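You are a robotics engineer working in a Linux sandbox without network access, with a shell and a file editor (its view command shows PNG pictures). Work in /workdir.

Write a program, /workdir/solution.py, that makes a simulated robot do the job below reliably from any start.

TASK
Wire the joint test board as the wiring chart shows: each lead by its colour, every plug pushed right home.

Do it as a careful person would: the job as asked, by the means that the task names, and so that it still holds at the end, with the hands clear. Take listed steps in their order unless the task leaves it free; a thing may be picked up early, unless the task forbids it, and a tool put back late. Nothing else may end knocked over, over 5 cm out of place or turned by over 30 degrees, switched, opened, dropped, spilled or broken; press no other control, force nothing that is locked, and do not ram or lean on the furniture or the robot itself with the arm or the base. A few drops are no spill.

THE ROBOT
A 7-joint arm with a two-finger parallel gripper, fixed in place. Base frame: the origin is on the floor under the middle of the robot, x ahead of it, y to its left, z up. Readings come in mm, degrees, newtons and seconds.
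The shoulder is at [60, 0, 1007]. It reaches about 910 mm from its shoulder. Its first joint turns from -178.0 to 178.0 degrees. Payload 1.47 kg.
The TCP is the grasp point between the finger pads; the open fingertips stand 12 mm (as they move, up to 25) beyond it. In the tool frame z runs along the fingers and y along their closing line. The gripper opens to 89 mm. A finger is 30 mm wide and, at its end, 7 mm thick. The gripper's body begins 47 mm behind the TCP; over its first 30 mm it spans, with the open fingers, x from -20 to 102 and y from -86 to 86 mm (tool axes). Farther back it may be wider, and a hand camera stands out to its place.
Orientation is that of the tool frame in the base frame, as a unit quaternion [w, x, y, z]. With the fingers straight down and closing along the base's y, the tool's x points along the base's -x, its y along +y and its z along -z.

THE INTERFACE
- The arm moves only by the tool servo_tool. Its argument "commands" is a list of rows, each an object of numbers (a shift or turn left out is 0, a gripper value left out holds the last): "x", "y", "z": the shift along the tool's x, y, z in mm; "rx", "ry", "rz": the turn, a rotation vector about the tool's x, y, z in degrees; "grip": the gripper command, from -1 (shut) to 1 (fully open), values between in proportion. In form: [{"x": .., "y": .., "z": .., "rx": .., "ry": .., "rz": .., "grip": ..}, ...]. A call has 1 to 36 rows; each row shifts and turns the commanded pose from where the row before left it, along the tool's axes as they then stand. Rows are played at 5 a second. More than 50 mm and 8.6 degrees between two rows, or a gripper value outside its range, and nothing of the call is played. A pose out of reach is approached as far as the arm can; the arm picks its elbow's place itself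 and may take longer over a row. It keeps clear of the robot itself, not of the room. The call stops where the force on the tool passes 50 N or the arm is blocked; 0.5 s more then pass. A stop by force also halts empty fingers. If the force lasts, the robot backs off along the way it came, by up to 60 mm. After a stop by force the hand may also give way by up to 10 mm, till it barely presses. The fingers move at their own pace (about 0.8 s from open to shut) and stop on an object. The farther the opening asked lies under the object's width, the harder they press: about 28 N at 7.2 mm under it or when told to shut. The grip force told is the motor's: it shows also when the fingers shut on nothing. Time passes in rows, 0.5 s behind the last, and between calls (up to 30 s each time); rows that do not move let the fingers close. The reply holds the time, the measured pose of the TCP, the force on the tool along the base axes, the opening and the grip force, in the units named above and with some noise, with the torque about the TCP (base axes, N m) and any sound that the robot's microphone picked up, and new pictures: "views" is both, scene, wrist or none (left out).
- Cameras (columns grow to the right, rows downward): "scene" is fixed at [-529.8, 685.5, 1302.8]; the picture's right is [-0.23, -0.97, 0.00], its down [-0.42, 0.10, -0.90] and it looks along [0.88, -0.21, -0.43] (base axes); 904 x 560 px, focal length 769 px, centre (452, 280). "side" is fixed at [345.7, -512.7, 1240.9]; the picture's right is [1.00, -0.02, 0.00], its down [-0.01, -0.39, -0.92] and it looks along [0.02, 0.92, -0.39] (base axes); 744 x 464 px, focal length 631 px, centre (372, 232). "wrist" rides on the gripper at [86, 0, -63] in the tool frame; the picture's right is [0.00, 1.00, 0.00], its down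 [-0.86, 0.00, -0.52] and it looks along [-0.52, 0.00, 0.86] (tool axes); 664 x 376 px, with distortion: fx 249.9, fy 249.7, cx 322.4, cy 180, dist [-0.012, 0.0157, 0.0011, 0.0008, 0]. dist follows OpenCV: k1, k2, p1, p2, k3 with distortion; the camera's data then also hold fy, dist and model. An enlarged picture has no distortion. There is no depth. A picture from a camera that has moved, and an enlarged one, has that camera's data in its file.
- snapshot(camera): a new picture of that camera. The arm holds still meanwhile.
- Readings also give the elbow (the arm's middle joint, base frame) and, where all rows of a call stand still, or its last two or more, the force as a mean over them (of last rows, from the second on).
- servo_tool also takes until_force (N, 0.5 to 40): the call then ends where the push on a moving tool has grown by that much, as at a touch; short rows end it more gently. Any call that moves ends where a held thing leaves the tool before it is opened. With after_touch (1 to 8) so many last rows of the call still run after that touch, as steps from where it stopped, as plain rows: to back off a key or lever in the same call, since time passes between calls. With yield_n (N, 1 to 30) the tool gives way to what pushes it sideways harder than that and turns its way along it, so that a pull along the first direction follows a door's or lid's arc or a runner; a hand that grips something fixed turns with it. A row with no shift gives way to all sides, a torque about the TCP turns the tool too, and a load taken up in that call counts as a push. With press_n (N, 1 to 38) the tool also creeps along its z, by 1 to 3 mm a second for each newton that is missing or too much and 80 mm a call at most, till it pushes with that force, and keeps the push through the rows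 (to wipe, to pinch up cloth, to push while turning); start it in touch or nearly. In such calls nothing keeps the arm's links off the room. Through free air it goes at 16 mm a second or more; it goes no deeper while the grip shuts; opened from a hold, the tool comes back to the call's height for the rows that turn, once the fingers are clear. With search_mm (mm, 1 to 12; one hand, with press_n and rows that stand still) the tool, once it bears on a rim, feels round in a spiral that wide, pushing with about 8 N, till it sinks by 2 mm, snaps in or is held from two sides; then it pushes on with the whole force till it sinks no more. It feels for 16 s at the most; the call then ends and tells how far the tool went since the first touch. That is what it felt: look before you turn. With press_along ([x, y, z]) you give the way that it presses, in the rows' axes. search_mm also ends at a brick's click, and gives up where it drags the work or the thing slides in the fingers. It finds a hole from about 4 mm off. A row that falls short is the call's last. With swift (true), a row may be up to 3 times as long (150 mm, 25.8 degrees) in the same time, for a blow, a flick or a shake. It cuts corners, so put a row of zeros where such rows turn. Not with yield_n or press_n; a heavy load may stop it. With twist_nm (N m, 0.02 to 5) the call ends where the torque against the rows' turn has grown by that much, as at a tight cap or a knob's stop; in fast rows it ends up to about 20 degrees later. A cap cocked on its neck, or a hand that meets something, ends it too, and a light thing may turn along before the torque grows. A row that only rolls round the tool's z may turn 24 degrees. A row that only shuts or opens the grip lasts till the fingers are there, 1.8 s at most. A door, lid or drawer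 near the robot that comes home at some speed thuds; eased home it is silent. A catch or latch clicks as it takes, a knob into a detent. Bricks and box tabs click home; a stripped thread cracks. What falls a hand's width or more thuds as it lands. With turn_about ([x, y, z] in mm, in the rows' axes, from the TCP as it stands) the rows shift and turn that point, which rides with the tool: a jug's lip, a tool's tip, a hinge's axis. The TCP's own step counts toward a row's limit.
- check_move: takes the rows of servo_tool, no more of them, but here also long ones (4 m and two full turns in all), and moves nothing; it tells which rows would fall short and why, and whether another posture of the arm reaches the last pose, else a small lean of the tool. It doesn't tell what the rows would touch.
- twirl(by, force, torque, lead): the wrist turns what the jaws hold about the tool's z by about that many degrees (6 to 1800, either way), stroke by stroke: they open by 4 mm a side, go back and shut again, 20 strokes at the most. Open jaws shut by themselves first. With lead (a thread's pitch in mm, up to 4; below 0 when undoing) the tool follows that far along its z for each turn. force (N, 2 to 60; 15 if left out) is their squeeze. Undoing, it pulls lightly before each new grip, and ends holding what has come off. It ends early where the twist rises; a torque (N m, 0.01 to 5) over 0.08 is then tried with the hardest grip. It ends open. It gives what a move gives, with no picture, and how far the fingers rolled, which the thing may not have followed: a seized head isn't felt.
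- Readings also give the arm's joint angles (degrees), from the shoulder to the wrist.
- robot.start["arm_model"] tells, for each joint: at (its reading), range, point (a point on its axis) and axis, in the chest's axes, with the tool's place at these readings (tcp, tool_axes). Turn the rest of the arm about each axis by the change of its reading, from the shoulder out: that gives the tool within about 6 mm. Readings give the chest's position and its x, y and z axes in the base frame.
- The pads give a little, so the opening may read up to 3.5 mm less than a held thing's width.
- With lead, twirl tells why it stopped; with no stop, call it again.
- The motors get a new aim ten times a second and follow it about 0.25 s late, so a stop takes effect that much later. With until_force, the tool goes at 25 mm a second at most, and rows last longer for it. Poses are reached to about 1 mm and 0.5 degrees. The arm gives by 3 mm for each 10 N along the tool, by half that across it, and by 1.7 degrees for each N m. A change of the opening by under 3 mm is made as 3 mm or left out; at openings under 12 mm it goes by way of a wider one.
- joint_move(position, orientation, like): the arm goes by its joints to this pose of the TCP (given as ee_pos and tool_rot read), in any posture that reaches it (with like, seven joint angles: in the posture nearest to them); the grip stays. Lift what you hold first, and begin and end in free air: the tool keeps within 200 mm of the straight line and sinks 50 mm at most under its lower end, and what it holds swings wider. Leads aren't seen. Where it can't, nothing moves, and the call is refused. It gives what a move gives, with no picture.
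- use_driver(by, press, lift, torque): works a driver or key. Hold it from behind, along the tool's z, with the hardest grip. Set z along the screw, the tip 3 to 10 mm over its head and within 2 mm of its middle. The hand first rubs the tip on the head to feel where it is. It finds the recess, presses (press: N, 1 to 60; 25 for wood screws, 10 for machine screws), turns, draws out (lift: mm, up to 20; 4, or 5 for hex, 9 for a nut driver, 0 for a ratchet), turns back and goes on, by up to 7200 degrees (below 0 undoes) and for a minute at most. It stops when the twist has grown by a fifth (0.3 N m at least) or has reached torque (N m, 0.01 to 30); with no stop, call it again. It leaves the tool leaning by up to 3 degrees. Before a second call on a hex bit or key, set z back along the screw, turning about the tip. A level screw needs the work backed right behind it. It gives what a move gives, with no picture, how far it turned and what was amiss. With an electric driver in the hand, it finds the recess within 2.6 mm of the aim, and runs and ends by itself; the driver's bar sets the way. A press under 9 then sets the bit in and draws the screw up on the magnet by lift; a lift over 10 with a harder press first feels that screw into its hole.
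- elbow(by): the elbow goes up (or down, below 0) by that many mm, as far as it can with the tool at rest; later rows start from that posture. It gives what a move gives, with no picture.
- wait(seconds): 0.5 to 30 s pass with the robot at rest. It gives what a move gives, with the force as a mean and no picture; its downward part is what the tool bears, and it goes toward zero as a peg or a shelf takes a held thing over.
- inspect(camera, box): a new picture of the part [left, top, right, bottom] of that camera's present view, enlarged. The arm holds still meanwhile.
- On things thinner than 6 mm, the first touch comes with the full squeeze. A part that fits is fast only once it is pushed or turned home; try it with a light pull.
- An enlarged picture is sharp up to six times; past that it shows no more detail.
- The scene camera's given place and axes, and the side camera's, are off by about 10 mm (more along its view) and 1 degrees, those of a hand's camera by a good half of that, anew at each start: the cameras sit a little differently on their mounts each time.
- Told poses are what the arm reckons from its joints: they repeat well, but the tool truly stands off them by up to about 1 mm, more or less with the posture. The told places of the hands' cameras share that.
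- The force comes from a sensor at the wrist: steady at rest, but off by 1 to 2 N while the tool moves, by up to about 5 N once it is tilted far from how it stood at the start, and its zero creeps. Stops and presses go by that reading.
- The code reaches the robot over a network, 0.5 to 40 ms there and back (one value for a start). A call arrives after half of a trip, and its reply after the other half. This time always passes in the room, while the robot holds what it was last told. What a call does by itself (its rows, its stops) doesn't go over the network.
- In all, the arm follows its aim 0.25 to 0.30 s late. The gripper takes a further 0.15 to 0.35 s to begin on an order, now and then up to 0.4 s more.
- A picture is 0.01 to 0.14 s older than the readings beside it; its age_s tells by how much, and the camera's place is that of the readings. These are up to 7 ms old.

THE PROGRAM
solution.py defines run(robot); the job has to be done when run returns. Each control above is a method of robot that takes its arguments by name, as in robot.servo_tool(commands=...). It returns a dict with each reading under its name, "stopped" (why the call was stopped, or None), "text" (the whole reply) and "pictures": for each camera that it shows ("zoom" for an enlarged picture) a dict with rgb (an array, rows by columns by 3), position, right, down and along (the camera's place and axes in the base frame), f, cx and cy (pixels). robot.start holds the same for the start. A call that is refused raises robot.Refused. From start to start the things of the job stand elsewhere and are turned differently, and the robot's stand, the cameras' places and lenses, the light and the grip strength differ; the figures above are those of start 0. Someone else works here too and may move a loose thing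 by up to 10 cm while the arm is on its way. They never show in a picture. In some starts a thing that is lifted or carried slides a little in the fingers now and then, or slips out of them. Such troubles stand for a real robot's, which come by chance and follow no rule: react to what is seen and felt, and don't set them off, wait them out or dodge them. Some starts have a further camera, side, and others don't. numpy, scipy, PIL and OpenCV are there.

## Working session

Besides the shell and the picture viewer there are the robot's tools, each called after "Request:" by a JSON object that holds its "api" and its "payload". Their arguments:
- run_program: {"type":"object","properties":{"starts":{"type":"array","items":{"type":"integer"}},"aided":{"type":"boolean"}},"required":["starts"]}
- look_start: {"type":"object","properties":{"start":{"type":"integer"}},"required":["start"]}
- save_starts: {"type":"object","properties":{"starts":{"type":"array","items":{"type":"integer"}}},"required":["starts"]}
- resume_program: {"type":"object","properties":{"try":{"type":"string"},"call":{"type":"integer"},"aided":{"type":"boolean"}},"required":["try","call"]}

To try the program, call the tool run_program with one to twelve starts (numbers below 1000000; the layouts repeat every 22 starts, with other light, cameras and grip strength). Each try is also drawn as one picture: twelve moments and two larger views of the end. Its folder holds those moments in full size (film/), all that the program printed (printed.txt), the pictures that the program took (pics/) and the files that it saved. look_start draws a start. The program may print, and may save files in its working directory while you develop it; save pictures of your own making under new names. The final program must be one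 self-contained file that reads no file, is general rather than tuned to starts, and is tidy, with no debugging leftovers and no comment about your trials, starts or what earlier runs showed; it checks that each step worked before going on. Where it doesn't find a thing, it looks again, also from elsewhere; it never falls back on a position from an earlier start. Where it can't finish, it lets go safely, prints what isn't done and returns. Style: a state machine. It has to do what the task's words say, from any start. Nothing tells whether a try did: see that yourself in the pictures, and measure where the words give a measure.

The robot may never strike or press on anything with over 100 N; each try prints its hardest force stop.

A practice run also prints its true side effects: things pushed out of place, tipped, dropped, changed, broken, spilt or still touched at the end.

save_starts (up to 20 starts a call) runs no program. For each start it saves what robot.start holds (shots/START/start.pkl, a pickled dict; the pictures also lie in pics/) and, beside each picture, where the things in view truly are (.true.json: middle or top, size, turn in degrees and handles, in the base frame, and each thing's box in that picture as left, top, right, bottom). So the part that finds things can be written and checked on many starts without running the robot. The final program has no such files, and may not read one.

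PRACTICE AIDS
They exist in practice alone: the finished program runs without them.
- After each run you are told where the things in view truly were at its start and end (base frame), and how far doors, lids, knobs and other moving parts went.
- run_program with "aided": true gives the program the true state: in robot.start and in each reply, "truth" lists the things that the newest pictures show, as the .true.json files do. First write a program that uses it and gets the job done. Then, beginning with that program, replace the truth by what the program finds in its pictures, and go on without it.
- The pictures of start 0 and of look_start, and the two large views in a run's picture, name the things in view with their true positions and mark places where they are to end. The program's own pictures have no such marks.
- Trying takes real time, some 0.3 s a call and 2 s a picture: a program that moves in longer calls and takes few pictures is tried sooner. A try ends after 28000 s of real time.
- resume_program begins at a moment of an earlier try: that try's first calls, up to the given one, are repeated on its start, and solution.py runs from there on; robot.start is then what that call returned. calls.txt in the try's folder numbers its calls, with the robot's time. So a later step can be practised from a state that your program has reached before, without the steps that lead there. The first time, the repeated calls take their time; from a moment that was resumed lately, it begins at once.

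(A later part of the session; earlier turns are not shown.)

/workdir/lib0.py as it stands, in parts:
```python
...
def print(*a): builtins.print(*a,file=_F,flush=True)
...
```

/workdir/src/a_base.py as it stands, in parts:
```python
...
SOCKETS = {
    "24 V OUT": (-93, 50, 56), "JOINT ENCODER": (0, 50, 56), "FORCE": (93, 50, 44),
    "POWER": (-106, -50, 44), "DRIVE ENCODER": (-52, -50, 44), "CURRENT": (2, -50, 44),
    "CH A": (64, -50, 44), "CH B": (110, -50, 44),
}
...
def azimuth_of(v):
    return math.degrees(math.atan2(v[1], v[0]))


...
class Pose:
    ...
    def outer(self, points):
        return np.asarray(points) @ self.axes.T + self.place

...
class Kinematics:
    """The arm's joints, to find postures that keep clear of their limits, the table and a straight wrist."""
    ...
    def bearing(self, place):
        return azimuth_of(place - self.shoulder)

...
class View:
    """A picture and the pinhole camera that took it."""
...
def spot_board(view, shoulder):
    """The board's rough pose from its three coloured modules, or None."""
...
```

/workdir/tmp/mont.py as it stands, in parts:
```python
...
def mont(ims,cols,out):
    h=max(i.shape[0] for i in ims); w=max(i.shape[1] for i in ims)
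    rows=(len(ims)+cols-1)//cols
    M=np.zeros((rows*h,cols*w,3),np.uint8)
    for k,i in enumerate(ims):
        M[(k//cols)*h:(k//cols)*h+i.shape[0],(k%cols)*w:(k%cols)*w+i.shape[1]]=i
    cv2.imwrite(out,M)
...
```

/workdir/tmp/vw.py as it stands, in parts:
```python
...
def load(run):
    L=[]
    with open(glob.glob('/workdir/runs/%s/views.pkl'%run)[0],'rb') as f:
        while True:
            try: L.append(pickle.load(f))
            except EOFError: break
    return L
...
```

```bash
cd /workdir && cat src/b_table.py src/c_plugs.py src/dev_log.py; cat mk.sh; ls; ls tmp; ls runs 2>/dev/null | tail
```

```text
class Table:
    """A map round the board: how high things stand, where the mat lies and where the top is bare."""

    CELL = 2
    XS, YS = np.arange(-500, 800, CELL), np.arange(-550, 450, CELL)

    def __init__(self, board):
        self.board = board
        self.top, self.yaw = board.place[2], azimuth_of(board.axes[:, 0])
        self.cells = grid(self.XS, self.YS, [0])[:, :, 0]
        self.mat, self.bare = np.zeros((2,) + self.cells.shape[:2], bool)
        self.blocks = np.zeros(self.mat.shape)
        for block in BLOCKS:
            self.blocks[self.index([block.x0 - 2, block.y0 - 2])[0]:self.index([block.x1 + 4, block.y1])[0],
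                        self.index([block.x0, block.y0 - 2])[1]:self.index([block.x1, block.y1 + 4])[1]] = block.top
        self.ground = self.heights = self.blocks

    def index(self, local):
        cells = np.rint((np.asarray(local)[..., :2] - [self.XS[0], self.YS[0]]) / self.CELL).astype(int)
        return np.clip(cells[..., 0], 0, len(self.XS) - 1), np.clip(cells[..., 1], 0, len(self.YS) - 1)

    def at(self, layer, points):
        return layer[self.index(self.board.inner(points))]

    def update(self, view):
        points = self.board.outer(self.cells + MAT_HEIGHT / 2 * UP)
        seen = view.sample(cv2.erode(view.clear, np.ones((9, 9))), points) > 0.99
        colour = view.sample(cv2.GaussianBlur(view.rgb, (0, 0), 1.5), points) + 1
        light = colour.sum(2) / TABLE_COLOUR.sum()
        cool = (colour[..., 2] - colour[..., 0]) / (colour[..., 2] + colour[..., 0])
        green = colour[..., 1] / (colour[..., 2] + colour[..., 0])
        mat = (light > 0.36) & (light < 0.75) & (cool > 0.06) & (cool < 0.22) & (green > 0.5)
        bare = (light > 0.8) & (np.abs(cool + 0.03) < 0.04)
        self.bare[seen] = (mat | bare)[seen]
        mat = cv2.morphologyEx(np.where(seen, mat, self.mat).astype(np.uint8), cv2.MORPH_CLOSE, np.ones((19, 19)))
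        self.mat = cv2.morphologyEx(mat, cv2.MORPH_OPEN, np.ones((25, 25))) > 0
        self.ground = np.maximum(self.blocks, self.mat * MAT_HEIGHT)

    def mat_middle(self):
        labels, count = ndimage.label(self.mat)
        if count:
            return self.board.outer(self.cells[labels == np.bincount(labels[self.mat]).argmax()].mean(0))
        return None

    def set_plugs(self, plugs):
        """Renews the heights, with these plugs and the first bit of their cables as obstacles."""
        self.heights = self.ground.copy()
        for plug in plugs:
            points = plug.outer(np.r_[filling((0, BODY_LENGTH, -9, 9, -8, 8), 1.3), filling((0, RELIEF_END + 3, -6, 6, -6, 6), 1.3)])
            np.maximum.at(self.heights, self.index(self.board.inner(points)), points[:, 2] - self.top)

    def height_over(self, points):
        return points[..., 2] - self.top - self.at(self.heights, points)

    def clearance(self, tool):
        return self.height_over(tool.outer(HAND)).min()

    def resting_place(self, socket, shunned):
        """A bare spot, a loose cable's length from the socket, for the lead's other plug."""
        from_board = ndimage.distance_transform_edt(self.blocks == 0) * self.CELL
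        room = ndimage.distance_transform_edt(self.bare | (from_board < 25)) * self.CELL
        offset = (self.cells - SOCKETS[socket])[..., :2]
        distance = np.linalg.norm(offset, axis=-1)
        bearing = np.degrees(np.arctan2(offset[..., 1], offset[..., 0]))
        cost = (3 * np.maximum(28 - room, 0) + 0.3 * np.maximum(50 - room, 0) + 2 * np.maximum(52 - from_board, 0)
                + 0.6 * np.abs(distance - 165) + 0.2 * np.abs(wrap(bearing + 35)))
        for spot in shunned:
            cost += np.maximum(50 - np.linalg.norm(self.cells - self.board.inner(spot), axis=-1), 0)
        cost[(room == 0) | (from_board < 20) | (self.cells[..., 1] > 60) | (distance > 225)] += 1000
        return self.board.outer(self.cells[np.unravel_index(cost.argmin(), cost.shape)])


# --------------------------------------------------------------------------------- the plugs

PLUG_HUES = {"red": (-25, 13), "yellow": (36, 64), "blue": (205, 245)}
Fit = namedtuple("Fit", "score pose scores")  # scores: for each view, the share of the outline that meets an edge


def sideways(plug):
    """The same plug, with its frame rolled by a quarter turn."""
    return plug._replace(width=plug.height, height=plug.width, pin_width=plug.pin_height, pin_height=plug.pin_width)


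class PlugView:
    """A view, with a measure for each pixel of how much it looks like one kind of plug."""

    def __init__(self, view, plug, board, held=False):
        self.view, self.plug, self.held = view, plug, held
        rgb = cv2.GaussianBlur(view.rgb, (0, 0), 0.8) + 1
        hue, saturation, value = cv2.split(cv2.cvtColor(rgb, cv2.COLOR_RGB2HSV))
        if plug.colour in PLUG_HUES:
            low, high = PLUG_HUES[plug.colour]
            like = ramp(np.abs(wrap(hue - (low + high) / 2)) - (high - low) / 2, 3, -3) * ramp(saturation, 0.36, 0.52)
            layers = np.sqrt(rgb)
        else:  # grey is bluer than the table, shadows included, and less blue than the mat
            tint = cv2.GaussianBlur(np.log(rgb[..., 2] / rgb[..., 0]), (0, 0), 0.8).clip(-0.1, 0.25)
            like = ramp(value, 145, 125) * ramp(value, 20, 35) * ramp(saturation, 0.4, 0.3)
            if not held:
                like *= ramp(tint, -0.025, 0.02) * ramp(tint, 0.16, 0.12)
                like[view.cover([board.outer(corners(BLOCKS[0][:4] + (0, BLOCKS[0].top)))])] *= 0.6
            layers = np.dstack([np.sqrt(rgb.sum(2)), (4 if held else 12) * tint])
        for block in BLOCKS:
            if block.colour == plug.colour and not held:  # before a module of its colour, a plug is the brighter
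                top, whole = (view.cover([board.outer(corners(block[:4] + (bottom, block.top)))])
                              for bottom in (block.top, BLOCKS[0].top))
                if top.any():
                    like[whole] *= ramp(value[whole] / np.median(value[top]), 1.0, 1.15)
        self.like = like
        self.layers = np.dstack([like, layers])

        radius, circle = 2.6, turn(X, np.arange(0, 360, 30)) @ Y
        half = np.array([BODY_LENGTH, plug.width, plug.height]) / 2 - radius
        body = MIDDLE + corners((-1, 1) * 3)[:, None] * half + radius * unit(filling((-1, 1) * 3, 1))
        rim = RELIEF_END * X + 2.8 * circle
        self.solids = (body.reshape(-1, 3), np.r_[BODY_LENGTH * X + 4.4 * circle, rim], rim,
                       np.r_[RELIEF_END * X + 2.4 * circle, (RELIEF_END + 15) * X + 4 * circle],
                       corners((-1, 0, -0.5, 0.5, -0.5, 0.5)) * (plug.pin - 1.7, plug.pin_width, plug.pin_height))

    def thickness(self, place):
        """High where the likeness forms a blob of a plug's size."""
        like, scale = self.like * self.view.clear, self.view.scale(place)
        return cv2.GaussianBlur(like, (0, 0), 4 * scale) - cv2.GaussianBlur(like, (0, 0), 12 * scale)

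    def rough_match(self, middles, axes):
        """For each middle and each axis, how well a plug there fills the likeness."""
        inside = [(along, side, 0) for along in range(-10, 11, 5) for side in (-4.5, 0, 4.5)]
        inside += [(along, 0, 0) for along in range(16, 32, 3)]
        outside = [(along, side, 0) for along in (-10, 0, 10) for side in (-12.5, 12.5)]
        outside += [(along, side, 4) for along in (22, 30) for side in (-7, 7)] + [(-13, -4, -10), (-13, 4, -10)]
        ray = unit(middles[0] - self.view.pose.place)
        across = unit(np.cross(axes, ray))
        frames = np.stack([axes, across, np.cross(ray, across)], 1)
        within, without = (self.view.sample(self.like, middles[:, None, None] + np.array(pattern) @ frames).mean(-1)
                           for pattern in (inside, outside))
        return within - without

    def overlap(self, one, other):
        apart = np.subtract(*self.view.project([one.outer(MIDDLE), other.outer(MIDDLE)]))
        return np.linalg.norm(apart) < 13 * self.view.scale(one.place)

    def outline(self, pose):
        """Points of the plug's outline and their outward normals, in the plug's frame."""
        camera = pose.inner(self.view.pose.place)
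        hulls = []
        for solid in self.solids:
            pixels = self.view.project(pose.outer(solid)).astype(np.float32)
            ring = solid[cv2.convexHull(pixels, returnPoints=False)[:, 0]]
            ring = np.r_[ring, ring[:1]]
            hulls.append((ring, unit(np.cross(ring[1:] - camera, ring[:-1] - camera))))
        body, relief, rim, cable, pin = hulls
        shown = [(body, [relief, cable]), (relief, [cable] if camera[0] > 50 else [cable, body])]
        shown += [(pin, [body])] * self.plug.keyed + [(rim, [cable])] * self.held
        parts = []
        for (ring, normals), covers in shown:
            run = np.r_[0, np.linalg.norm(np.diff(ring, axis=0), axis=1).cumsum()]
            stations = np.arange(0.4, run[-1], 0.8)
            points = np.transpose([np.interp(stations, run, values) for values in ring.T])
            free = np.all([((points - camera) @ cover.T).max(1) > 0 for _, cover in covers], 0)
            if self.held:  # the pads mirror the plug's flanks
                free &= (np.abs(points[:, 1]) < self.plug.width / 2 - 0.6) | (points[:, 0] > BODY_LENGTH - 4)
            parts.append(np.c_[points, normals[np.searchsorted(run, stations) - 1]][free])
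        return np.hsplit(np.concatenate(parts), 2)

    def edges(self, pose, points, normals, reach):
        """For each outline point: how far off its edge is, how clear that edge is, and whether it is in sight."""
        steps = np.linspace(-reach, reach, 21)
        gap = max(1.2 / self.view.scale(pose.place), reach / 8)
        offsets = np.add.outer([-gap, gap, -gap - 0.7, gap + 0.7], steps)
        near, far, inner, outer = self.view.sample(
            self.layers, pose.outer(points[:, None] + offsets[:, None, :, None] * normals[:, None]),
            cv2.BORDER_REPLICATE)
        change = np.linalg.norm((far - near)[..., 1:], axis=-1)
        fitting = (0.15 + 0.85 * inner[..., 0]) * (1 - 0.55 * outer[..., 0])
        if self.held:
            fitting = np.where(points[:, :1] > BODY_LENGTH - 0.1, 1, 1 - 0.7 * outer[..., 0] * (points[:, :1] < 4))
        strength = change / (change + 1.2) * np.where(points[:, :1] < -0.5, 0.8, fitting)
        weights = strength ** 4 * np.exp(-2 * (steps / reach) ** 2)
        total = weights.sum(1) + 1e-12
        in_sight = self.view.sample(self.view.clear, pose.outer(points)[None])[0] + self.held > 0.9
        return weights @ steps / total, (weights * strength).sum(1) / total, in_sight


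def fit_plug(views, guess, slack=(5, 5, 5, 30, 20, 20), reach=4):
    """Draws the plug's outline onto its edges in the views.

    slack tells how far the guess may be off, along and about the plug's axes.
    """
    pose, centred = guess, Pose(np.eye(3), MIDDLE)
    shifts = np.zeros((len(views), 3))  # each view may be off by a little of its own
    prior = 1 / np.r_[slack, [0.6] * shifts.size] ** 2
    for reach in np.geomspace(reach, 0.9, 14):
        rows, misses, weights, scores = [], [], [], []
        for view, shift, slot in zip(views, shifts, np.eye(len(views)) * (len(views) > 1)):
            shown = pose.shifted(pose.axes @ shift)
            points, normals = view.outline(shown)
            miss, strength, in_sight = view.edges(shown, points, normals, reach)
            rows.append(np.c_[normals, np.radians(np.cross(points - MIDDLE, normals)), np.kron(slot, normals)])
            misses.append(miss)
            weights.append(in_sight * ramp(strength, 0.05, 0.5) / (4 * miss ** 2 + 0.44 * reach ** 2))
            met = ramp(strength, 0.05, 0.45) * ramp(np.abs(miss), 0.7, 0.2)
            scores.append(met @ in_sight / max(in_sight.sum(), 0.7 * len(met)))
        rows, misses, weights = map(np.concatenate, (rows, misses, weights))
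        moved = (guess @ centred).inverse() @ pose @ centred
        so_far = np.r_[moved.place, Rotation.from_matrix(moved.axes).as_rotvec(degrees=True), shifts.ravel()]
        step = np.linalg.solve(rows.T * weights @ rows + np.diag(prior), rows.T * weights @ misses - prior * so_far)
        pose = pose @ centred @ small_pose(step[:6]) @ centred.inverse()
        shifts += step[6:].reshape(-1, 3)
    return Fit(np.mean(scores), pose, scores)


def best_fit(fits):
    return max(fits, key=lambda fit: fit.score)


def fit_any_roll(views, guess):
    return best_fit(fit_plug(views, guess.turned(X, roll)) for roll in range(0, 180 if views[0].plug.keyed else 90, 30))


def fit_nearby(view, guess):
    """Fits a plug that may have been nudged since the guess was made."""
    shifts = [np.zeros(3)] + [distance * heading(azimuth) for distance in (5, 11) for azimuth in range(0, 360, 60)]
    return best_fit(fit_plug([view], guess.shifted(shift), (3, 3, 3, 15, 10, 15)) for shift in shifts)


def looks_home(views, seat, board):
    """Whether the views show a plug right down in its socket."""
    views, home = [PlugView(view, seat.plug._replace(keyed=False), board) for view in views], board @ seat.pose
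    if not views:
        return False
    fit = best_fit(fit_plug(views, home.shifted(rise * UP), (3, 1.5, 1.5, 10, 3, 3), 3) for rise in (0, 5))
    return fit.score > 0.45 and fit.pose.place[2] < home.place[2] + 2.5


def fit_held(view, guess):
    """Fits a plug between the fingers, where it may have slid and turned about their closing line."""
    side, middle = guess.axes[:, 1], guess.outer(MIDDLE)
    across = unit(np.cross(side, middle - view.view.pose.place))
    seeds = [guess.turned(Y, angle, MIDDLE).shifted(shift * across + offset * side)
             for angle in range(-21, 15, 7) for shift in np.linspace(-7.5, 7.5, 7) for offset in (-1.2, 1.2)]
    fits = [fit_plug([view], seed, (1.5, 2, 1.5, 1, 8, 1), 2.5) for seed in seeds]
    return max(fits, key=lambda fit: fit.score - fit.pose.angle_to(guess) / 300
               - np.linalg.norm(fit.pose.outer(MIDDLE) - middle) / 100)


def find_plugs(views, table, place, span):
    """Fits of the plugs that the views show within span mm round the place, the clearest first."""
    plug = views[0].plug

    def afloat(middles, axes):
        """How unlikely it is that a plug lies there, by its height over what would bear it."""
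        along = np.array([-plug.pin, 2, BODY_LENGTH - 2]) - MIDDLE[0]
        points = middles[..., None, :] + along[:, None] * axes[..., None, :]
        depths = np.hypot(axes[..., :1], axes[..., 1:2]) * [plug.pin_height, plug.height, plug.height] / 2
        lowest = (points[..., 2] - depths - table.top - table.at(table.ground, points)).min(-1)
        return 0.3 * ramp(lowest, -3, -12) + 0.15 * ramp(lowest, 3, 25)

    steps = np.arange(-span / 2, span / 2, 3)
    space = grid(place[0] + steps, place[1] + steps, table.top + np.arange(5, 100, 3))
    blobs = np.min([view.view.sample(view.thickness(place), space) for view in views], 0)
    blobs *= space[..., 2] > table.top + table.at(table.ground, space[:, :, :1]) + 2
    peaks = (blobs == ndimage.maximum_filter(blobs, 5)) & (blobs > 0.22)
    frames = np.array([attitude(azimuth, lean) for lean in range(-15, 90, 15)
                       for azimuth in np.arange(0, 360, 12 / math.cos(math.radians(lean)))])
    axes = frames[:, :, 0]
    guesses = []
    for peak in space[peaks][np.argsort(-blobs[peaks])[:14]]:
        middles = peak + filling((-4, 4) * 3, 4)
        match = np.mean([view.rough_match(middles, axes) for view in views], 0) - afloat(middles[:, None], axes)
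        for _ in range(3):
            middle, frame = np.unravel_index(match.argmax(), match.shape)
            guesses.append((match.max(), Pose(frames[frame], middles[middle] - frames[frame] @ MIDDLE)))
            match[:, axes @ axes[frame] > 0.85] = 0
    guesses.sort(key=lambda guess: -guess[0])
    fits = [fit_plug(views, guess, reach=5) for match, guess in guesses[:14] if match > 0.4]
    fits = [fit._replace(score=fit.score - afloat(fit.pose.outer(MIDDLE), fit.pose.axes[:, 0])) for fit in fits]
    found = []
    for fit in sorted(fits, key=lambda fit: -fit.score):
        if fit.score > 0.45 and not any(view.overlap(fit.pose, other.pose) for view in views for other in found):
            found.append(fit_any_roll(views, fit.pose))
    return [fit for fit in found if fit.score > 0.56]


# ---- DEV logging
import pickle, time, builtins, traceback
_F = open('dbg.txt', 'a')
def log(*a): builtins.print(*a, file=_F, flush=True)
_P = open('views.pkl', 'ab')
np.set_printoptions(precision=1, suppress=True, linewidth=200)
JOB = None
def _extra(r): return [l[:110] for l in r['text'].split('\n') if l.split(':')[0] not in ('time_s','ee_pos','tool_rot','wrist_force','wrist_torque','width','grip_force','joint angles','elbow','chest position','chest axes',"joints allow a turn about the tool's z of",'mean force')]
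def _truth(colour=None):
    return [t for t in JOB.arm.reading.get('truth', []) if t['name'].endswith(' plug') and (colour is None or t['name'] == colour + ' plug')]
def _b(p): return (JOB.board.inner(p) if JOB.board else np.array(p)).round().astype(int).tolist()
def _tl(): return [(_b(t['centre']), t.get('yaw'), t.get('tilt')) for t in _truth(JOB.colour)] if JOB.colour else ''
NCALL = [0]
class _Robot:
    def __init__(s, r): s._r = r; s.start = r.start; s.Refused = r.Refused
    def __getattr__(s, name):
        f = getattr(s._r, name)
        def g(**k):
            NCALL[0] += 1
            try: d = f(**k)
            except s.Refused as e:
                log('    #%d REFUSED' % NCALL[0], name, str(e)[:200], np.round(k.get('like', []))); raise
            if name in ('inspect', 'snapshot', 'wait'): return d
            JOB.arm.reading = d
            tag = {'joint_move': 'leg', 'servo_tool': 'press' if 'press_n' in k else 'grip' if list(k.get('commands', [{}])[0]) == ['grip'] else 'move'}.get(name, name)
            J = np.round(d['joint angles']).astype(int); p = JOB.arm.pose
            off = ' OFF%d' % np.abs(J - k['like']).max() if 'like' in k and np.abs(J - k['like']).max() > 25 else ''
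            log('    #%d' % NCALL[0], tag + off, d['time_s'], _b(d['ee_pos']), 'az%.0f t%.0f' % (wrap(p.azimuth - (JOB.table.yaw if JOB.table else 0)), np.degrees(np.arcsin(p.axes[2, 0]))), 'J', J.tolist(), 'F%.0f' % np.linalg.norm(d['wrist_force']), 'w', d['width'], _extra(d) or '', _tl())
            return d
        return g
_look = Arm.look
NPIC = [0]
def look(self, target=None, span=None):
    v = _look(self, target, span)
    raw = np.clip(np.rint(v.rgb / v.gain), 0, 255).astype(np.uint8)
    pz = lambda p: None if p is None else (p.axes, p.place)
    pickle.dump(dict(n=NPIC[0], state=JOB.state_name, colour=JOB.colour, socket=JOB.socket, png=cv2.imencode('.png', raw)[1], told=pz(v.told), f=v.focal, centre=v.centre, gain=v.gain,
        err=pz(self.mount_error), tool=pz(self.pose), width=self.width, truth=_truth(), target=target, span=span, board=pz(JOB.board), held=pz(JOB.held), plug=pz(JOB.grasp and JOB.grasp.frame), kind=JOB.plug and tuple(JOB.plug),
        seated={k: (tuple(p.plug), pz(p.pose)) for k, p in JOB.seated.items()}, time=self.reading['time_s']), _P); _P.flush()
    log('    look', NPIC[0], span); NPIC[0] += 1
    return v
Arm.look = look
def _pl(p):
    q = JOB.board.inverse() @ p
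    return '%s az%.0f lean%.0f roll%.0f' % (_b(p.outer([11, 0, 0])), azimuth_of(q.axes[:, 0]), np.degrees(np.arcsin(q.axes[2, 0])), np.degrees(np.arctan2(q.axes[2, 1], -q.axes[2, 2])))
def _th(h): return np.degrees(np.arcsin(-h.axes[2, 0]))
def _spy(name, show, owner=None):
    f = getattr(owner, name) if owner else globals()[name]
    def g(*a, **k):
        r = f(*a, **k); log('   >', name, show(r, *a)); return r
    setattr(owner, name, g) if owner else globals().__setitem__(name, g)
_spy('find_plugs', lambda r, *a: ['%.2f %s' % (f.score, _pl(f.pose)) for f in r])
_spy('fit_nearby', lambda r, v, g: 'alone %.2f %s | joint %s' % (r.score, _pl(r.pose), _pl(g)))
_spy('fit_held', lambda r, v, g: '%.2f theta %.0f from %.0f' % (r.score, _th(JOB.arm.pose.inverse() @ r.pose), _th(JOB.arm.pose.inverse() @ g)) + ' tip moved %s' % (JOB.arm.pose.inner(r.pose.outer([-12, 0, 0])) - JOB.arm.pose.inner(g.outer([-12, 0, 0]))))
_spy('looks_home', lambda r, v, s, b: '%s %s' % (s.plug.colour, r))
_spy('plan_grasp', lambda r, *a: r and 'cost %.0f w%d %s theta %.0f depth %.1f' % (r.cost, r.plug.width, _pl(r.frame), _th(r.tool.inverse() @ r.frame), (r.frame.inner(r.tool.outer([15, 0, 25]))[2] - r.plug.height / 2 + .7)), Job)
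_spy('look_closer', lambda r, j: '%s views %d' % (r, len(j.views)), Job)
_spy('sight_socket', lambda r, j, t: r and 'shift %s swing %.0f' % (j.board.inner(r.place) - j.board.inner(t.place), wrap(r.azimuth - j.table.yaw - 90)), Job)
_spy('feel_height', lambda r, j, b: '%s seen %.1f' % (r, b.place[2]), Job)
_spy('resting_place', lambda r, *a: _b(r), Table)
def run(robot):
    global JOB
    self = JOB = Job(_Robot(robot))
    state = self.survey; trace = []
    if 'RESUME' in globals(): state = RESUME(self)
    while state:
        self.state_name = state.__name__
        t = time.process_time()
        log('##', state.__name__, self.colour, self.socket, self.arm.reading['time_s'])
        try: nxt = state()
        except Exception:
            log(traceback.format_exc()); builtins.print('CRASH', traceback.format_exc()[-160:]); return
        if time.process_time() - t > 5: log('  cpu %.1f' % (time.process_time() - t))
        if state.__name__ == 'survey' and self.board: log('board', self.board.place, round(self.table.yaw, 2), 'err', self.arm.mount_error.place, Rotation.from_matrix(self.arm.mount_error.axes).as_rotvec(degrees=True))
        if state.__name__ == 'map_table': cv2.imwrite('map.png', (np.dstack([self.table.bare, self.table.mat, self.table.blocks > 0]) * 255).astype(np.uint8).transpose(1, 0, 2)[::-1])
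        if state.__name__ in ('put_down', 'dropped', 'unplug', 'survey') or state.__name__ in ('pick', 'check') and nxt.__name__ == 'choose': trace.append('%s:%s@%.0f' % (state.__name__, self.colour, self.arm.reading['time_s']))
        state = nxt
    builtins.print('t', self.arm.reading['time_s'], *trace)
#!/bin/bash
# build solution.py from the sources plus optional dev hooks
cd /workdir/src; cat a_base.py b_table.py c_plugs.py d_job.py "$@" > ../solution.py
e1.py
e2.py
e3.py
e4.py
e5.py
e6.py
e7.py
lib0.py
mk.sh
pics
runs
shots
solution.py
src
start0
tmp
ba0.py
cal.pkl
dbg.txt
dv.py
f1.txt
f2.txt
fake.py
lay.py
m1.png
m2.png
mont.py
sh.sh
show.py
sm.py
smoke.py
t10.py
t11.py
t12.py
t13.py
t14.py
t15.py
t16.py
t17.py
t18.py
t19.py
t2.py
t20.py
t21.py
t3.py
t4.py
t5.py
t6.py
t7.py
t8.py
t9.py
t_board.py
views.pkl
vw.py
013_start15
013_start18
013_start2
013_start21
014_start0
014_start12
014_start15
014_start18
014_start2
014_start21
```

```bash
cd /workdir && cat tmp/sm.py tmp/sh.sh tmp/vw.py tmp/dv.py tmp/t21.py
```

```text
import re,sys
# one line per carry: sm.py RUN [T0 T1]
for r in sys.argv[1].split(','):
    t0,t1=(map(float,sys.argv[2:4]) if len(sys.argv)>3 else (0,1e9)); out=[]; t=0; print('==',r)
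    def flush():
        global out
        if out and t0<=t<=t1: print(' '.join(out)[:330])
        out=[]
    last=''
    for l in open(f'/workdir/runs/{r}/dbg.txt'):
        l=l.strip().replace(', ',',')
        if l.startswith('## '):
            p=l.split(); st=p[1]
            if st in('find','check'): flush(); t=float(p[-1]); out=['%.0f %s %s'%(t,p[2][:3],'CHECK' if st=='check' else p[3][:4]+(p[4] if p[3]=='CH' else ''))]
            if st in('put_down','dropped','unplug','survey','fetch'): out.append(st.upper())
            if st=='carry' and any('spot' in o for o in out):
                m=re.findall(r'\(\[(-?\d+),(-?\d+),(-?\d+)\],[^,]*,(\d+)\)',last)
                if m: out.append('land(%s,%s,%s)t%s'%min(m,key=lambda x:int(x[2])))
        elif l.startswith('> find_plugs'): out.append('F['+';'.join(re.sub(r' az.* lean(-?\d+).*',r'L\1',x) for x in re.findall(r"'(.*?)'",l)[:2])+']')
        elif l.startswith('> plan_grasp'): g='None' if 'None' in l else re.sub(r'.*cost (\d+) w(\d+).*theta (\d+) depth (\S+)',r'c\1 th\3 d\4',l)
        elif l.startswith('> look_closer'): out.append('+'+l[-1] if 'True' in l else 'LOST('+g+')')
        elif l.startswith('> resting_place'): out.append('spot'+l.split()[-1].replace(',0]',']'))
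        elif l.startswith('> sight_socket'): out.append('S:'+re.sub(r' +',' ',l[15:]).replace('shift ','').replace(' 0. ]',']').replace('swing ','sw'))
        elif l.startswith('> fit_held'): out.append('H'+re.sub(r'> fit_held (\S+) theta (\S+).*',r'\1/\2',l))
        elif l.startswith('> looks_home') and 'False' in l: out.append('doubt:'+l.split()[2])
        elif l.startswith('#'):
            last=l
            if ' press ' in l: out.append('SNAP' if 'snap' in l else 'nosnap')
            elif 'REFUSED' in l: out.append('REF')
            elif 'force on the tool passed' in l: out.append('FORCE')
            elif 'out of reach' in l: out.append('short')
            elif 'heard' in l: out.append('<'+re.search(r"heard: ([^']*)",l).group(1)+'>')
            if ' grip ' in l and out and out[-1][0]=='+': out.append('(%s w%s)'%(g,re.search(r' w (\S+)',l).group(1)))
    flush()
#!/bin/bash
# sh.sh RUN T0 T1 [WIDTH] [SKIP-REGEX]
awk -v a=$2 -v b=$3 '{ if ($1=="##") t=$NF; else if ($1 ~ /^#[0-9]/ && $2!="REFUSED") t=($3 ~ /^OFF/ ? $4 : $3); if (t+0>=a && t+0<=b) print }' /workdir/runs/$1/dbg.txt | grep -Ev "${5:-^XXX}" | sed 's/^ *//; s/, /,/g; s/\.0\b//g' | cut -c1-${4:-170}
import pickle,cv2,sys,glob,numpy as np
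sys.path.insert(0,'/workdir/tmp'); from mont import mont
def load(run):
    L=[]
    with open(glob.glob('/workdir/runs/%s/views.pkl'%run)[0],'rb') as f:
        while True:
            try: L.append(pickle.load(f))
            except EOFError: break
    return L
if __name__=='__main__':
    cols=int(sys.argv[1]); W=int(sys.argv[2]); ims=[]
    for a in sys.argv[3:]:
        run,sel=a.split(':'); L=load(run)
        idx=[i for i,d in enumerate(L) if d['state']==sel] if sel.isalpha() else eval('['+sel+']')
        for i in idx:
            d=L[i]; im=cv2.imdecode(d['png'],1)[...,::-1]; im=cv2.resize(im,(W,W*376//664),interpolation=cv2.INTER_AREA).copy()
            cv2.putText(im,'%s %d %s %s'%(run[-8:],i,d['state'],d['colour']),(3,12),0,0.45,(0,255,255),1); ims.append(im)
    mont(ims,cols,'/workdir/tmp/m1.png')
import sys,os,pickle,time; sys.path.insert(0,'/workdir/tmp')
from vw import load,mont
exec(''.join(open('/workdir/src/'+f).read() for f in ('a_base.py','b_table.py','c_plugs.py','d_job.py')),globals())
np.set_printoptions(precision=1,suppress=True,linewidth=200)
def view(d,err=None,gain='log'):
    R,p=d['told']
    pic=dict(rgb=cv2.imdecode(d['png'],1),right=R[:,0],down=R[:,1],along=R[:,2],position=p,f=d['f'],cx=d['centre'][0],cy=d['centre'][1])
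    v=View(pic,Pose(*d['err']) if err is None else err,d['gain'] if isinstance(gain,str) else gain)
    v.clear[v.cover([Pose(*d['tool']).outer(corners(b)) for b in finger_boxes(d['width'])])]=0
    return v

def tpose(t,pin):
    R = attitude(t['yaw'] + 90, 90 - t['tilt'])
    return Pose(R, np.array(t['centre']) - R[:, 0] * (18 - pin / 2))
def draw(pv,pose,colour,W=280,span=60,like=False,text=''):
    v=pv.view; c=v.project(pose.outer(MIDDLE+4*X)); s=W/(span*v.scale(pose.place))
    M=np.array([[s,0,W/2-s*c[0]],[0,s,W/2-s*c[1]]])
    src=np.dstack([pv.like*255]*3) if like else v.rgb*1.3
    im=cv2.warpAffine(np.clip(src,0,255).astype(np.uint8),M,(W,W),flags=cv2.INTER_CUBIC)[...,::-1].copy()
    P,N=pv.outline(pose)
    for p in v.project(pose.outer(P))[::2]:
        q=M@np.r_[p,1]; cv2.circle(im,(int(q[0]*16),int(q[1]*16)),12,(0,255,0),-1,cv2.LINE_AA,4)
    cv2.putText(im,text,(3,12),0,0.42,(0,255,255),1)
    return im
def rollof(p): return np.degrees(np.arctan2(p.axes[2,1],-p.axes[2,2]))
from dv import *
import re
rows=[]
for n in (0,2,12,15,18,21):
    k=Kinematics(pickle.load(open(f'/workdir/shots/{n}/start.pkl','rb'))); prev=None
    def w(J):
        a,p,P,A=k.forward(np.array([J],float)); v=P[0,5]-k.shoulder; f=p[0]-a[0][:,2]*170-k.shoulder
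        return np.r_[np.hypot(*v[:2]),v[2],azimuth_of(v),np.hypot(*f[:2]),f[2],J[3]].round()
    for l in open(f'/workdir/runs/014_start{n}/dbg.txt'):
        m=re.search(r' J (\[.*?\])',l)
        if m:
            J=eval(m.group(1)); kind='body' if "robot's body" in l else 'other:'+re.search(r'row \d+: ([^;]*)',l).group(1) if 'out of reach' in l else 'leg' if ' leg' in l else 'ok'
            rows.append((kind,w(J),w(prev) if prev else None,n)); prev=J
        elif 'REFUSED' in l:
            m=re.search(r'\[(.*)\]',l)
            if m: rows.append(('REF',w([float(x) for x in m.group(1).split()]),w(prev),n,l[l.index('joint_move')+11:][:28]))
from collections import Counter
print(Counter(r[0] for r in rows))
for r in rows:
    if r[0]=='body': print('body',r[3],r[1])
seen=set()
for r in rows:
    if r[0]=='REF' and tuple(r[2]) not in seen: seen.add(tuple(r[2])); print('REF',r[3],'from',r[2],'to',r[1],r[4])
L=sorted([r for r in rows if r[0]=='leg'],key=lambda r:np.hypot(r[1][0],min(r[1][1],0)*0))[:8]
for r in L: print('leg to',r[3],r[1])
L=sorted([r for r in rows if r[0]=='leg' and r[2] is not None and r[2][1]<-60],key=lambda r:r[2][0])[:8]
for r in L: print('leg from',r[3],r[2])
```

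```bash
cd /workdir && ls runs/014_start2 runs/014_start2/film | head -40; cd tmp && python3 t21.py 2>&1 | head -60
```

```text
runs/014_start2:
calls.txt
dbg.txt
film
film.png
map.png
pics
printed.txt
solution.py
views.pkl

runs/014_start2/film:
00_0s.png
01_40s.png
02_131s.png
03_201s.png
04_312s.png
05_599s.png
06_739s.png
07_1012s.png
08_1251s.png
09_1524s.png
10_1995s.png
11_2096s.png
Counter({'leg': 1368, 'ok': 1002, 'REF': 36, 'body': 6, 'other:the arm is stretched': 5})
body 0 [298.  -7. 123. 342. -96. 149.]
body 15 [307.  20. 124. 363. -69. 147.]
body 15 [303.  -6. 124. 356. -95. 148.]
body 15 [ 278.   -6.  115.  325. -101.  153.]
body 15 [293.  -7. 120. 334. -99. 150.]
body 15 [ 249. -163.  118.  297. -117.  149.]
REF 0 from [298.  -7. 123. 342. -96. 149.] to [282.  96. 125. 349.  26. 149.] it found no way there; nothi
REF 2 from [426.  69.  82. 494.  16. 120.] to [394.  42.  91. 447.  -2. 128.] it found no way there; nothi
REF 2 from [498.  82.  85. 567.   2. 101.] to [401.   6.  93. 467. -30. 127.] it found no way there; nothi
REF 12 from [577. 102. 123. 636.  37.  74.] to [466. 203. 119. 540. 128. 100.] it found no way there; nothi
REF 12 from [513.  98. 116. 577.  15.  96.] to [509. 193. 117. 576. 115.  89.] it found no way there; nothi
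REF 12 from [527. 109. 124. 581.  40.  91.] to [467. 183. 122. 528. 103. 102.] it found no way there; nothi
REF 12 from [325.  35. 117. 384. -54. 143.] to [310. 118. 117. 388.  45. 142.] it found no way there; nothi
REF 12 from [396. 181.  92. 494. 135. 119.] to [396. 181. 118. 494. 135. 119.] it found no way there; nothi
REF 12 from [254. 182.  76. 351. 134. 146.] to [254. 182. 113. 351. 134. 146.] it found no way there; nothi
REF 12 from [535. 117. 106. 590.  26.  88.] to [374.  13. 114. 416. -73. 133.] it found no way there; nothi
REF 12 from [ 447.  -22.  127.  472. -108.  116.] to [432. 101. 128. 471.  27. 117.] it found no way there; nothi
REF 15 from [306.  38. 106. 362. -54. 147.] to [373.  33. 114. 434. -55. 133.] it found no way there; nothi
REF 15 from [307.  20. 124. 363. -69. 147.] to [308.  95. 130. 377.  24. 144.] it found no way there; nothi
REF 15 from [423. 181.  95. 520. 133. 113.] to [423. 180. 118. 521. 134. 113.] it found no way there; nothi
REF 15 from [336. 176.  95. 432. 128. 132.] to [336. 176. 124. 432. 128. 132.] it found no way there; nothi
REF 15 from [347. 164. 111. 424.  92. 131.] to [292. 126. 118. 371.  53. 145.] it found no way there; nothi
REF 15 from [505. 178. 102. 570.  94.  92.] to [434.  91. 113. 495.   7. 117.] it found no way there; nothi
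REF 15 from [306.  37. 106. 362. -55. 147.] to [373.  33. 114. 434. -55. 133.] it found no way there; nothi
REF 15 from [303.  -6. 124. 356. -95. 148.] to [292.  96. 126. 364.  24. 147.] it found no way there; nothi
REF 15 from [250. 110. 114. 327.  36. 154.] to [245. 142. 127. 312.  66. 152.] it found no way there; nothi
REF 15 from [293.  -7. 120. 334. -99. 150.] to [263. 103. 121. 333.  32. 152.] it found no way there; nothi
REF 15 from [224. -79. 109. 278. -48. 161.] to [323. -79. 116. 347. -49. 142.] it found no way there; nothi
REF 15 from [ 249. -163.  118.  297. -117.  149.] to [283. -12. 119. 292.  30. 152.] it found no way there; nothi
REF 21 from [495.  80.  85. 581.  25. 102.] to [457.  77.  94. 536.  34. 112.] it found no way there; nothi
REF 21 from [498.  85.  85. 585.  32. 101.] to [461.  77.  94. 540.  33. 111.] it found no way there; nothi
REF 21 from [501.  85.  86. 587.  29. 100.] to [461.  77.  94. 540.  33. 111.] it found no way there; nothi
REF 21 from [501.  85.  86. 586.  28. 100.] to [461.  77.  94. 540.  33. 111.] it found no way there; nothi
REF 21 from [502.  83.  85. 588.  29. 100.] to [466.  76.  95. 545.  35. 110.] it found no way there; nothi
REF 21 from [504.  88.  86. 592.  34.  99.] to [470.  75.  95. 549.  34. 109.] it found no way there; nothi
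leg to 12 [105. 257.  73. 203. 211. 153.]
leg to 12 [105. 257.  72. 203. 211. 153.]
leg to 12 [105. 257.  73. 203. 211. 153.]
leg to 12 [105. 257.  72. 203. 211. 153.]
leg to 12 [105. 257.  73. 203. 211. 153.]
leg to 12 [105. 257.  72. 203. 211. 153.]
leg to 15 [144. 195.  73. 236. 139. 160.]
leg to 15 [145. 194.  87. 238. 138. 160.]
leg from 15 [ 249. -163.  118.  297. -117.  149.]
```

View /workdir/start0/pics/000_scene.png

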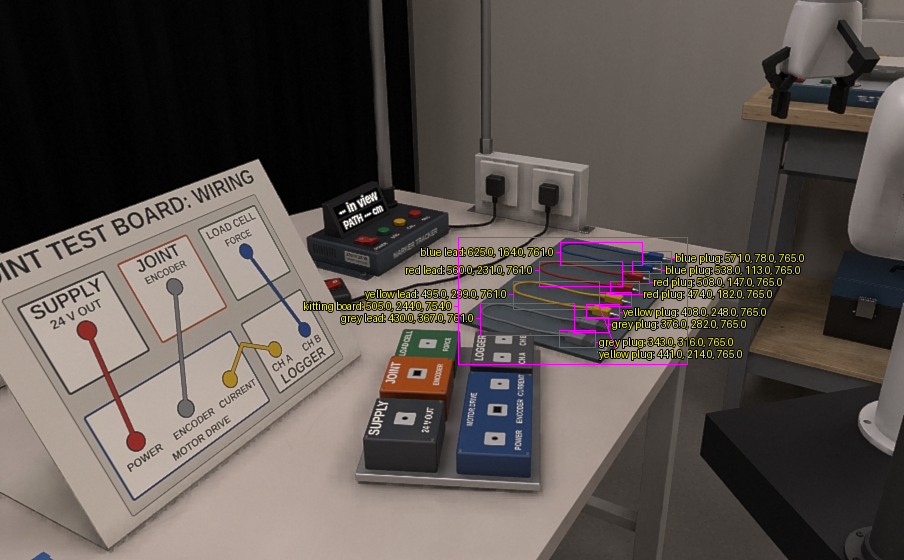

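View /workdir/start0/pics/000_side.png

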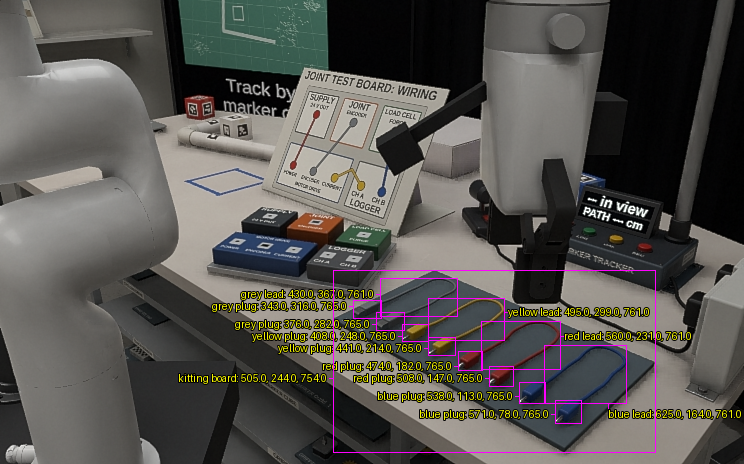

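View /workdir/runs/014_start15/film.png

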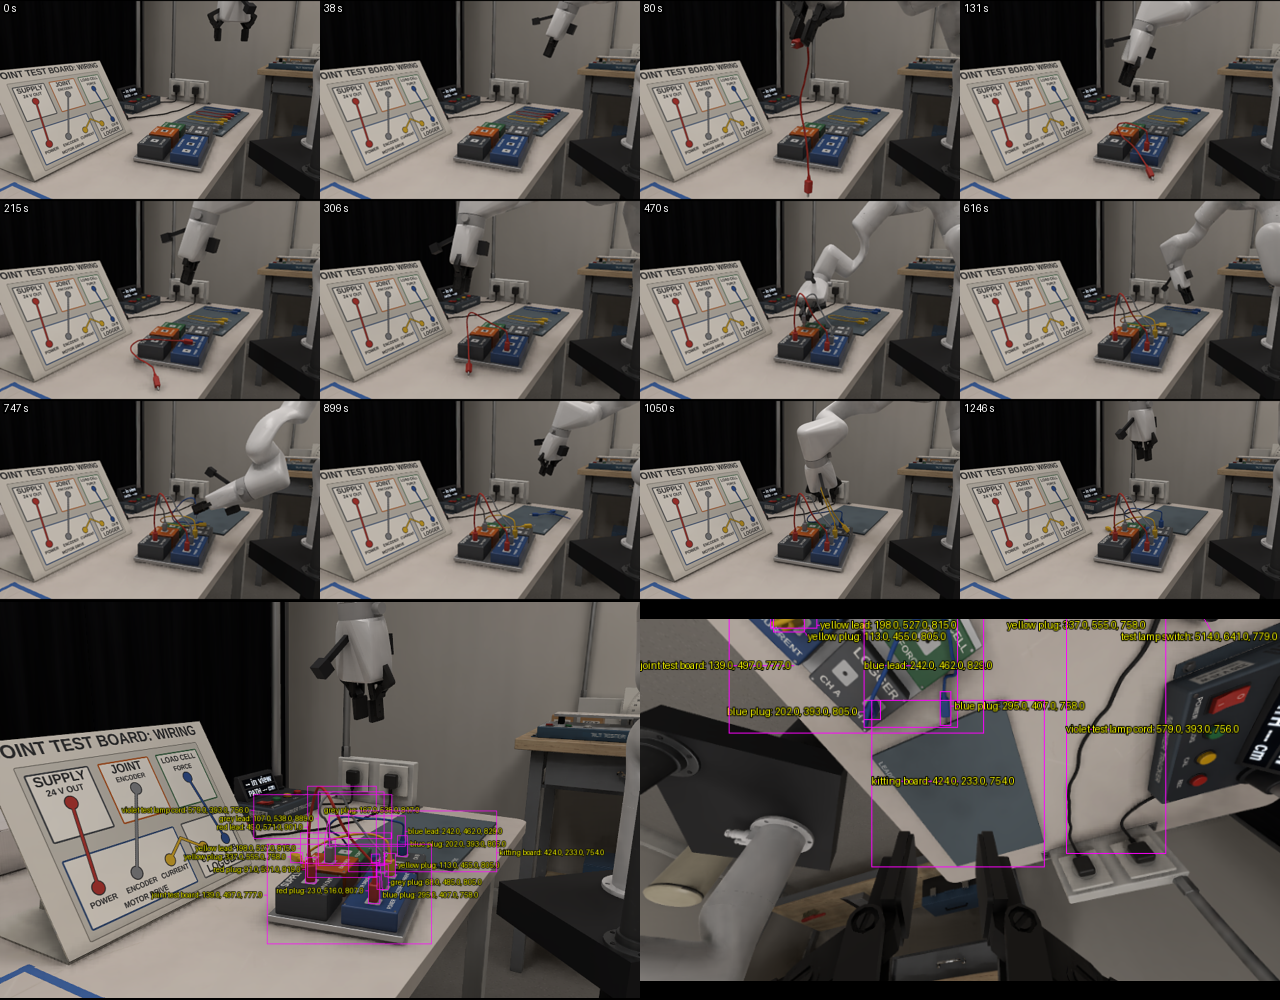

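```bash
cd /workdir/tmp && cat > t22.py <<'E'
from dv import *
import json,glob
for n in range(22):
    s=pickle.load(open(f'/workdir/shots/{n}/start.pkl','rb')); k=Kinematics(s)
    c=np.array(s['pictures']['scene']['position'])-k.shoulder
    b=spot_board(View(s['pictures']['scene']),k.shoulder)
    o=[(nm,round(k.bearing(b.outer(SOCKETS[nm]))),round(np.hypot(*(b.outer(SOCKETS[nm])-k.shoulder)[:2]))) for nm in ('POWER','24 V OUT','CH B')]
    sd=s['pictures'].get('side')
    print(n,k.shoulder.round(),'cam az %.0f r %.0f z %.0f'%(azimuth_of(c),np.hypot(*c[:2]),c[2]),'yaw %.0f'%azimuth_of(b.axes[:,0]),o, sd and round(k.bearing(np.array(sd['position']))))
E
python3 t22.py
```

```text
0 [  60.    0. 1007.] cam az 131 r 904 z 296 yaw -24 [('POWER', 86, 503), ('24 V OUT', 82, 594), ('CH B', 61, 474)] -61
1 [  60.   -0. 1007.] cam az 133 r 872 z 476 yaw -40 [('POWER', 90, 643), ('24 V OUT', 84, 715), ('CH B', 72, 531)] -55
2 [  60.   -0. 1007.] cam az 119 r 935 z 295 yaw -46 [('POWER', 78, 638), ('24 V OUT', 73, 717), ('CH B', 59, 547)] -54
3 [  60.    0. 1007.] cam az 127 r 741 z 486 yaw -43 [('POWER', 83, 625), ('24 V OUT', 77, 701), ('CH B', 64, 527)] -47
4 [  60.    0. 1007.] cam az 119 r 1042 z 222 yaw -64 [('POWER', 85, 671), ('24 V OUT', 78, 717), ('CH B', 72, 497)] -43
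5 [  60.    0. 1007.] cam az 133 r 820 z 130 yaw -41 [('POWER', 83, 552), ('24 V OUT', 77, 631), ('CH B', 60, 467)] -48
6 [  60.    0. 1007.] cam az 127 r 778 z 378 yaw -40 [('POWER', 81, 588), ('24 V OUT', 76, 670), ('CH B', 60, 510)] -46
7 [  60.    0. 1007.] cam az 122 r 690 z 511 yaw -59 [('POWER', 74, 571), ('24 V OUT', 67, 639), ('CH B', 54, 450)] -43
8 [  60.   -0. 1007.] cam az 115 r 1058 z 266 yaw -35 [('POWER', 78, 628), ('24 V OUT', 74, 716), ('CH B', 58, 577)] 149
9 [  60.   -0. 1007.] cam az 130 r 765 z 451 yaw -59 [('POWER', 80, 592), ('24 V OUT', 73, 653), ('CH B', 62, 452)] -46
10 [  60.    0. 1007.] cam az 133 r 702 z 447 yaw -40 [('POWER', 75, 607), ('24 V OUT', 70, 694), ('CH B', 54, 554)] -37
11 [  60.    0. 1007.] cam az -55 r 610 z 199 yaw -34 [('POWER', 70, 547), ('24 V OUT', 67, 642), ('CH B', 47, 538)] 121
12 [  60.   -0. 1007.] cam az 126 r 1122 z 189 yaw -70 [('POWER', 92, 668), ('24 V OUT', 84, 694), ('CH B', 83, 468)] -49
13 [  60.    0. 1007.] cam az 123 r 1113 z 167 yaw -46 [('POWER', 88, 595), ('24 V OUT', 81, 662), ('CH B', 69, 470)] 155
14 [  60.    0. 1007.] cam az 132 r 828 z 121 yaw -47 [('POWER', 79, 656), ('24 V OUT', 74, 733), ('CH B', 61, 559)] -37
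15 [  60.    0. 1007.] cam az 132 r 1047 z 99 yaw -45 [('POWER', 92, 517), ('24 V OUT', 84, 582), ('CH B', 69, 389)] -43
16 [  60.    0. 1007.] cam az 113 r 1036 z 245 yaw -30 [('POWER', 76, 550), ('24 V OUT', 72, 644), ('CH B', 53, 536)] -47
17 [  60.    0. 1007.] cam az 120 r 767 z 479 yaw -49 [('POWER', 77, 591), ('24 V OUT', 71, 668), ('CH B', 56, 495)] -42
18 [  60.    0. 1007.] cam az 117 r 1009 z 447 yaw -36 [('POWER', 81, 670), ('24 V OUT', 76, 756), ('CH B', 62, 605)] -35
19 [  60.    0. 1007.] cam az 116 r 1008 z 385 yaw -42 [('POWER', 87, 666), ('24 V OUT', 81, 739), ('CH B', 69, 555)] -43
20 [  60.   -0. 1007.] cam az 126 r 889 z 162 yaw -64 [('POWER', 79, 657), ('24 V OUT', 72, 712), ('CH B', 65, 501)] -45
21 [  60.   -0. 1007.] cam az 121 r 1128 z 239 yaw -59 [('POWER', 86, 734), ('24 V OUT', 79, 787), ('CH B', 73, 573)] -37
```

```bash
cd /workdir/tmp && cat > t23.py <<'E'
from dv import *
ims=[]
for n,c in ((11,'scene'),(8,'side'),(13,'side'),(15,'side'),(12,'side'),(15,'scene')):
    s=pickle.load(open(f'/workdir/shots/{n}/start.pkl','rb'))
    im=s['pictures'][c]['rgb'][...,::-1]; im=cv2.resize(np.clip(im*1.5,0,255).astype(np.uint8),(640,400),interpolation=cv2.INTER_AREA); ims.append(im)
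mont(ims,2,'/workdir/tmp/m1.png')
E
python3 t23.py; cat mont.py
```

```text
import sys,cv2,numpy as np
def mont(ims,cols,out):
    h=max(i.shape[0] for i in ims); w=max(i.shape[1] for i in ims)
    rows=(len(ims)+cols-1)//cols
    M=np.zeros((rows*h,cols*w,3),np.uint8)
    for k,i in enumerate(ims):
        M[(k//cols)*h:(k//cols)*h+i.shape[0],(k%cols)*w:(k%cols)*w+i.shape[1]]=i
    cv2.imwrite(out,M)
if __name__=='__main__':
    out=sys.argv[1]; cols=int(sys.argv[2]); sc=float(sys.argv[3])
    ims=[]
    for f in sys.argv[4:]:
        i=cv2.imread(f); i=cv2.resize(i,None,fx=sc,fy=sc,interpolation=cv2.INTER_AREA if sc<1 else cv2.INTER_CUBIC)
        cv2.putText(i,f[-32:],(3,12),0,0.45,(0,255,255),1); ims.append(i)
    mont(ims,cols,out)
```

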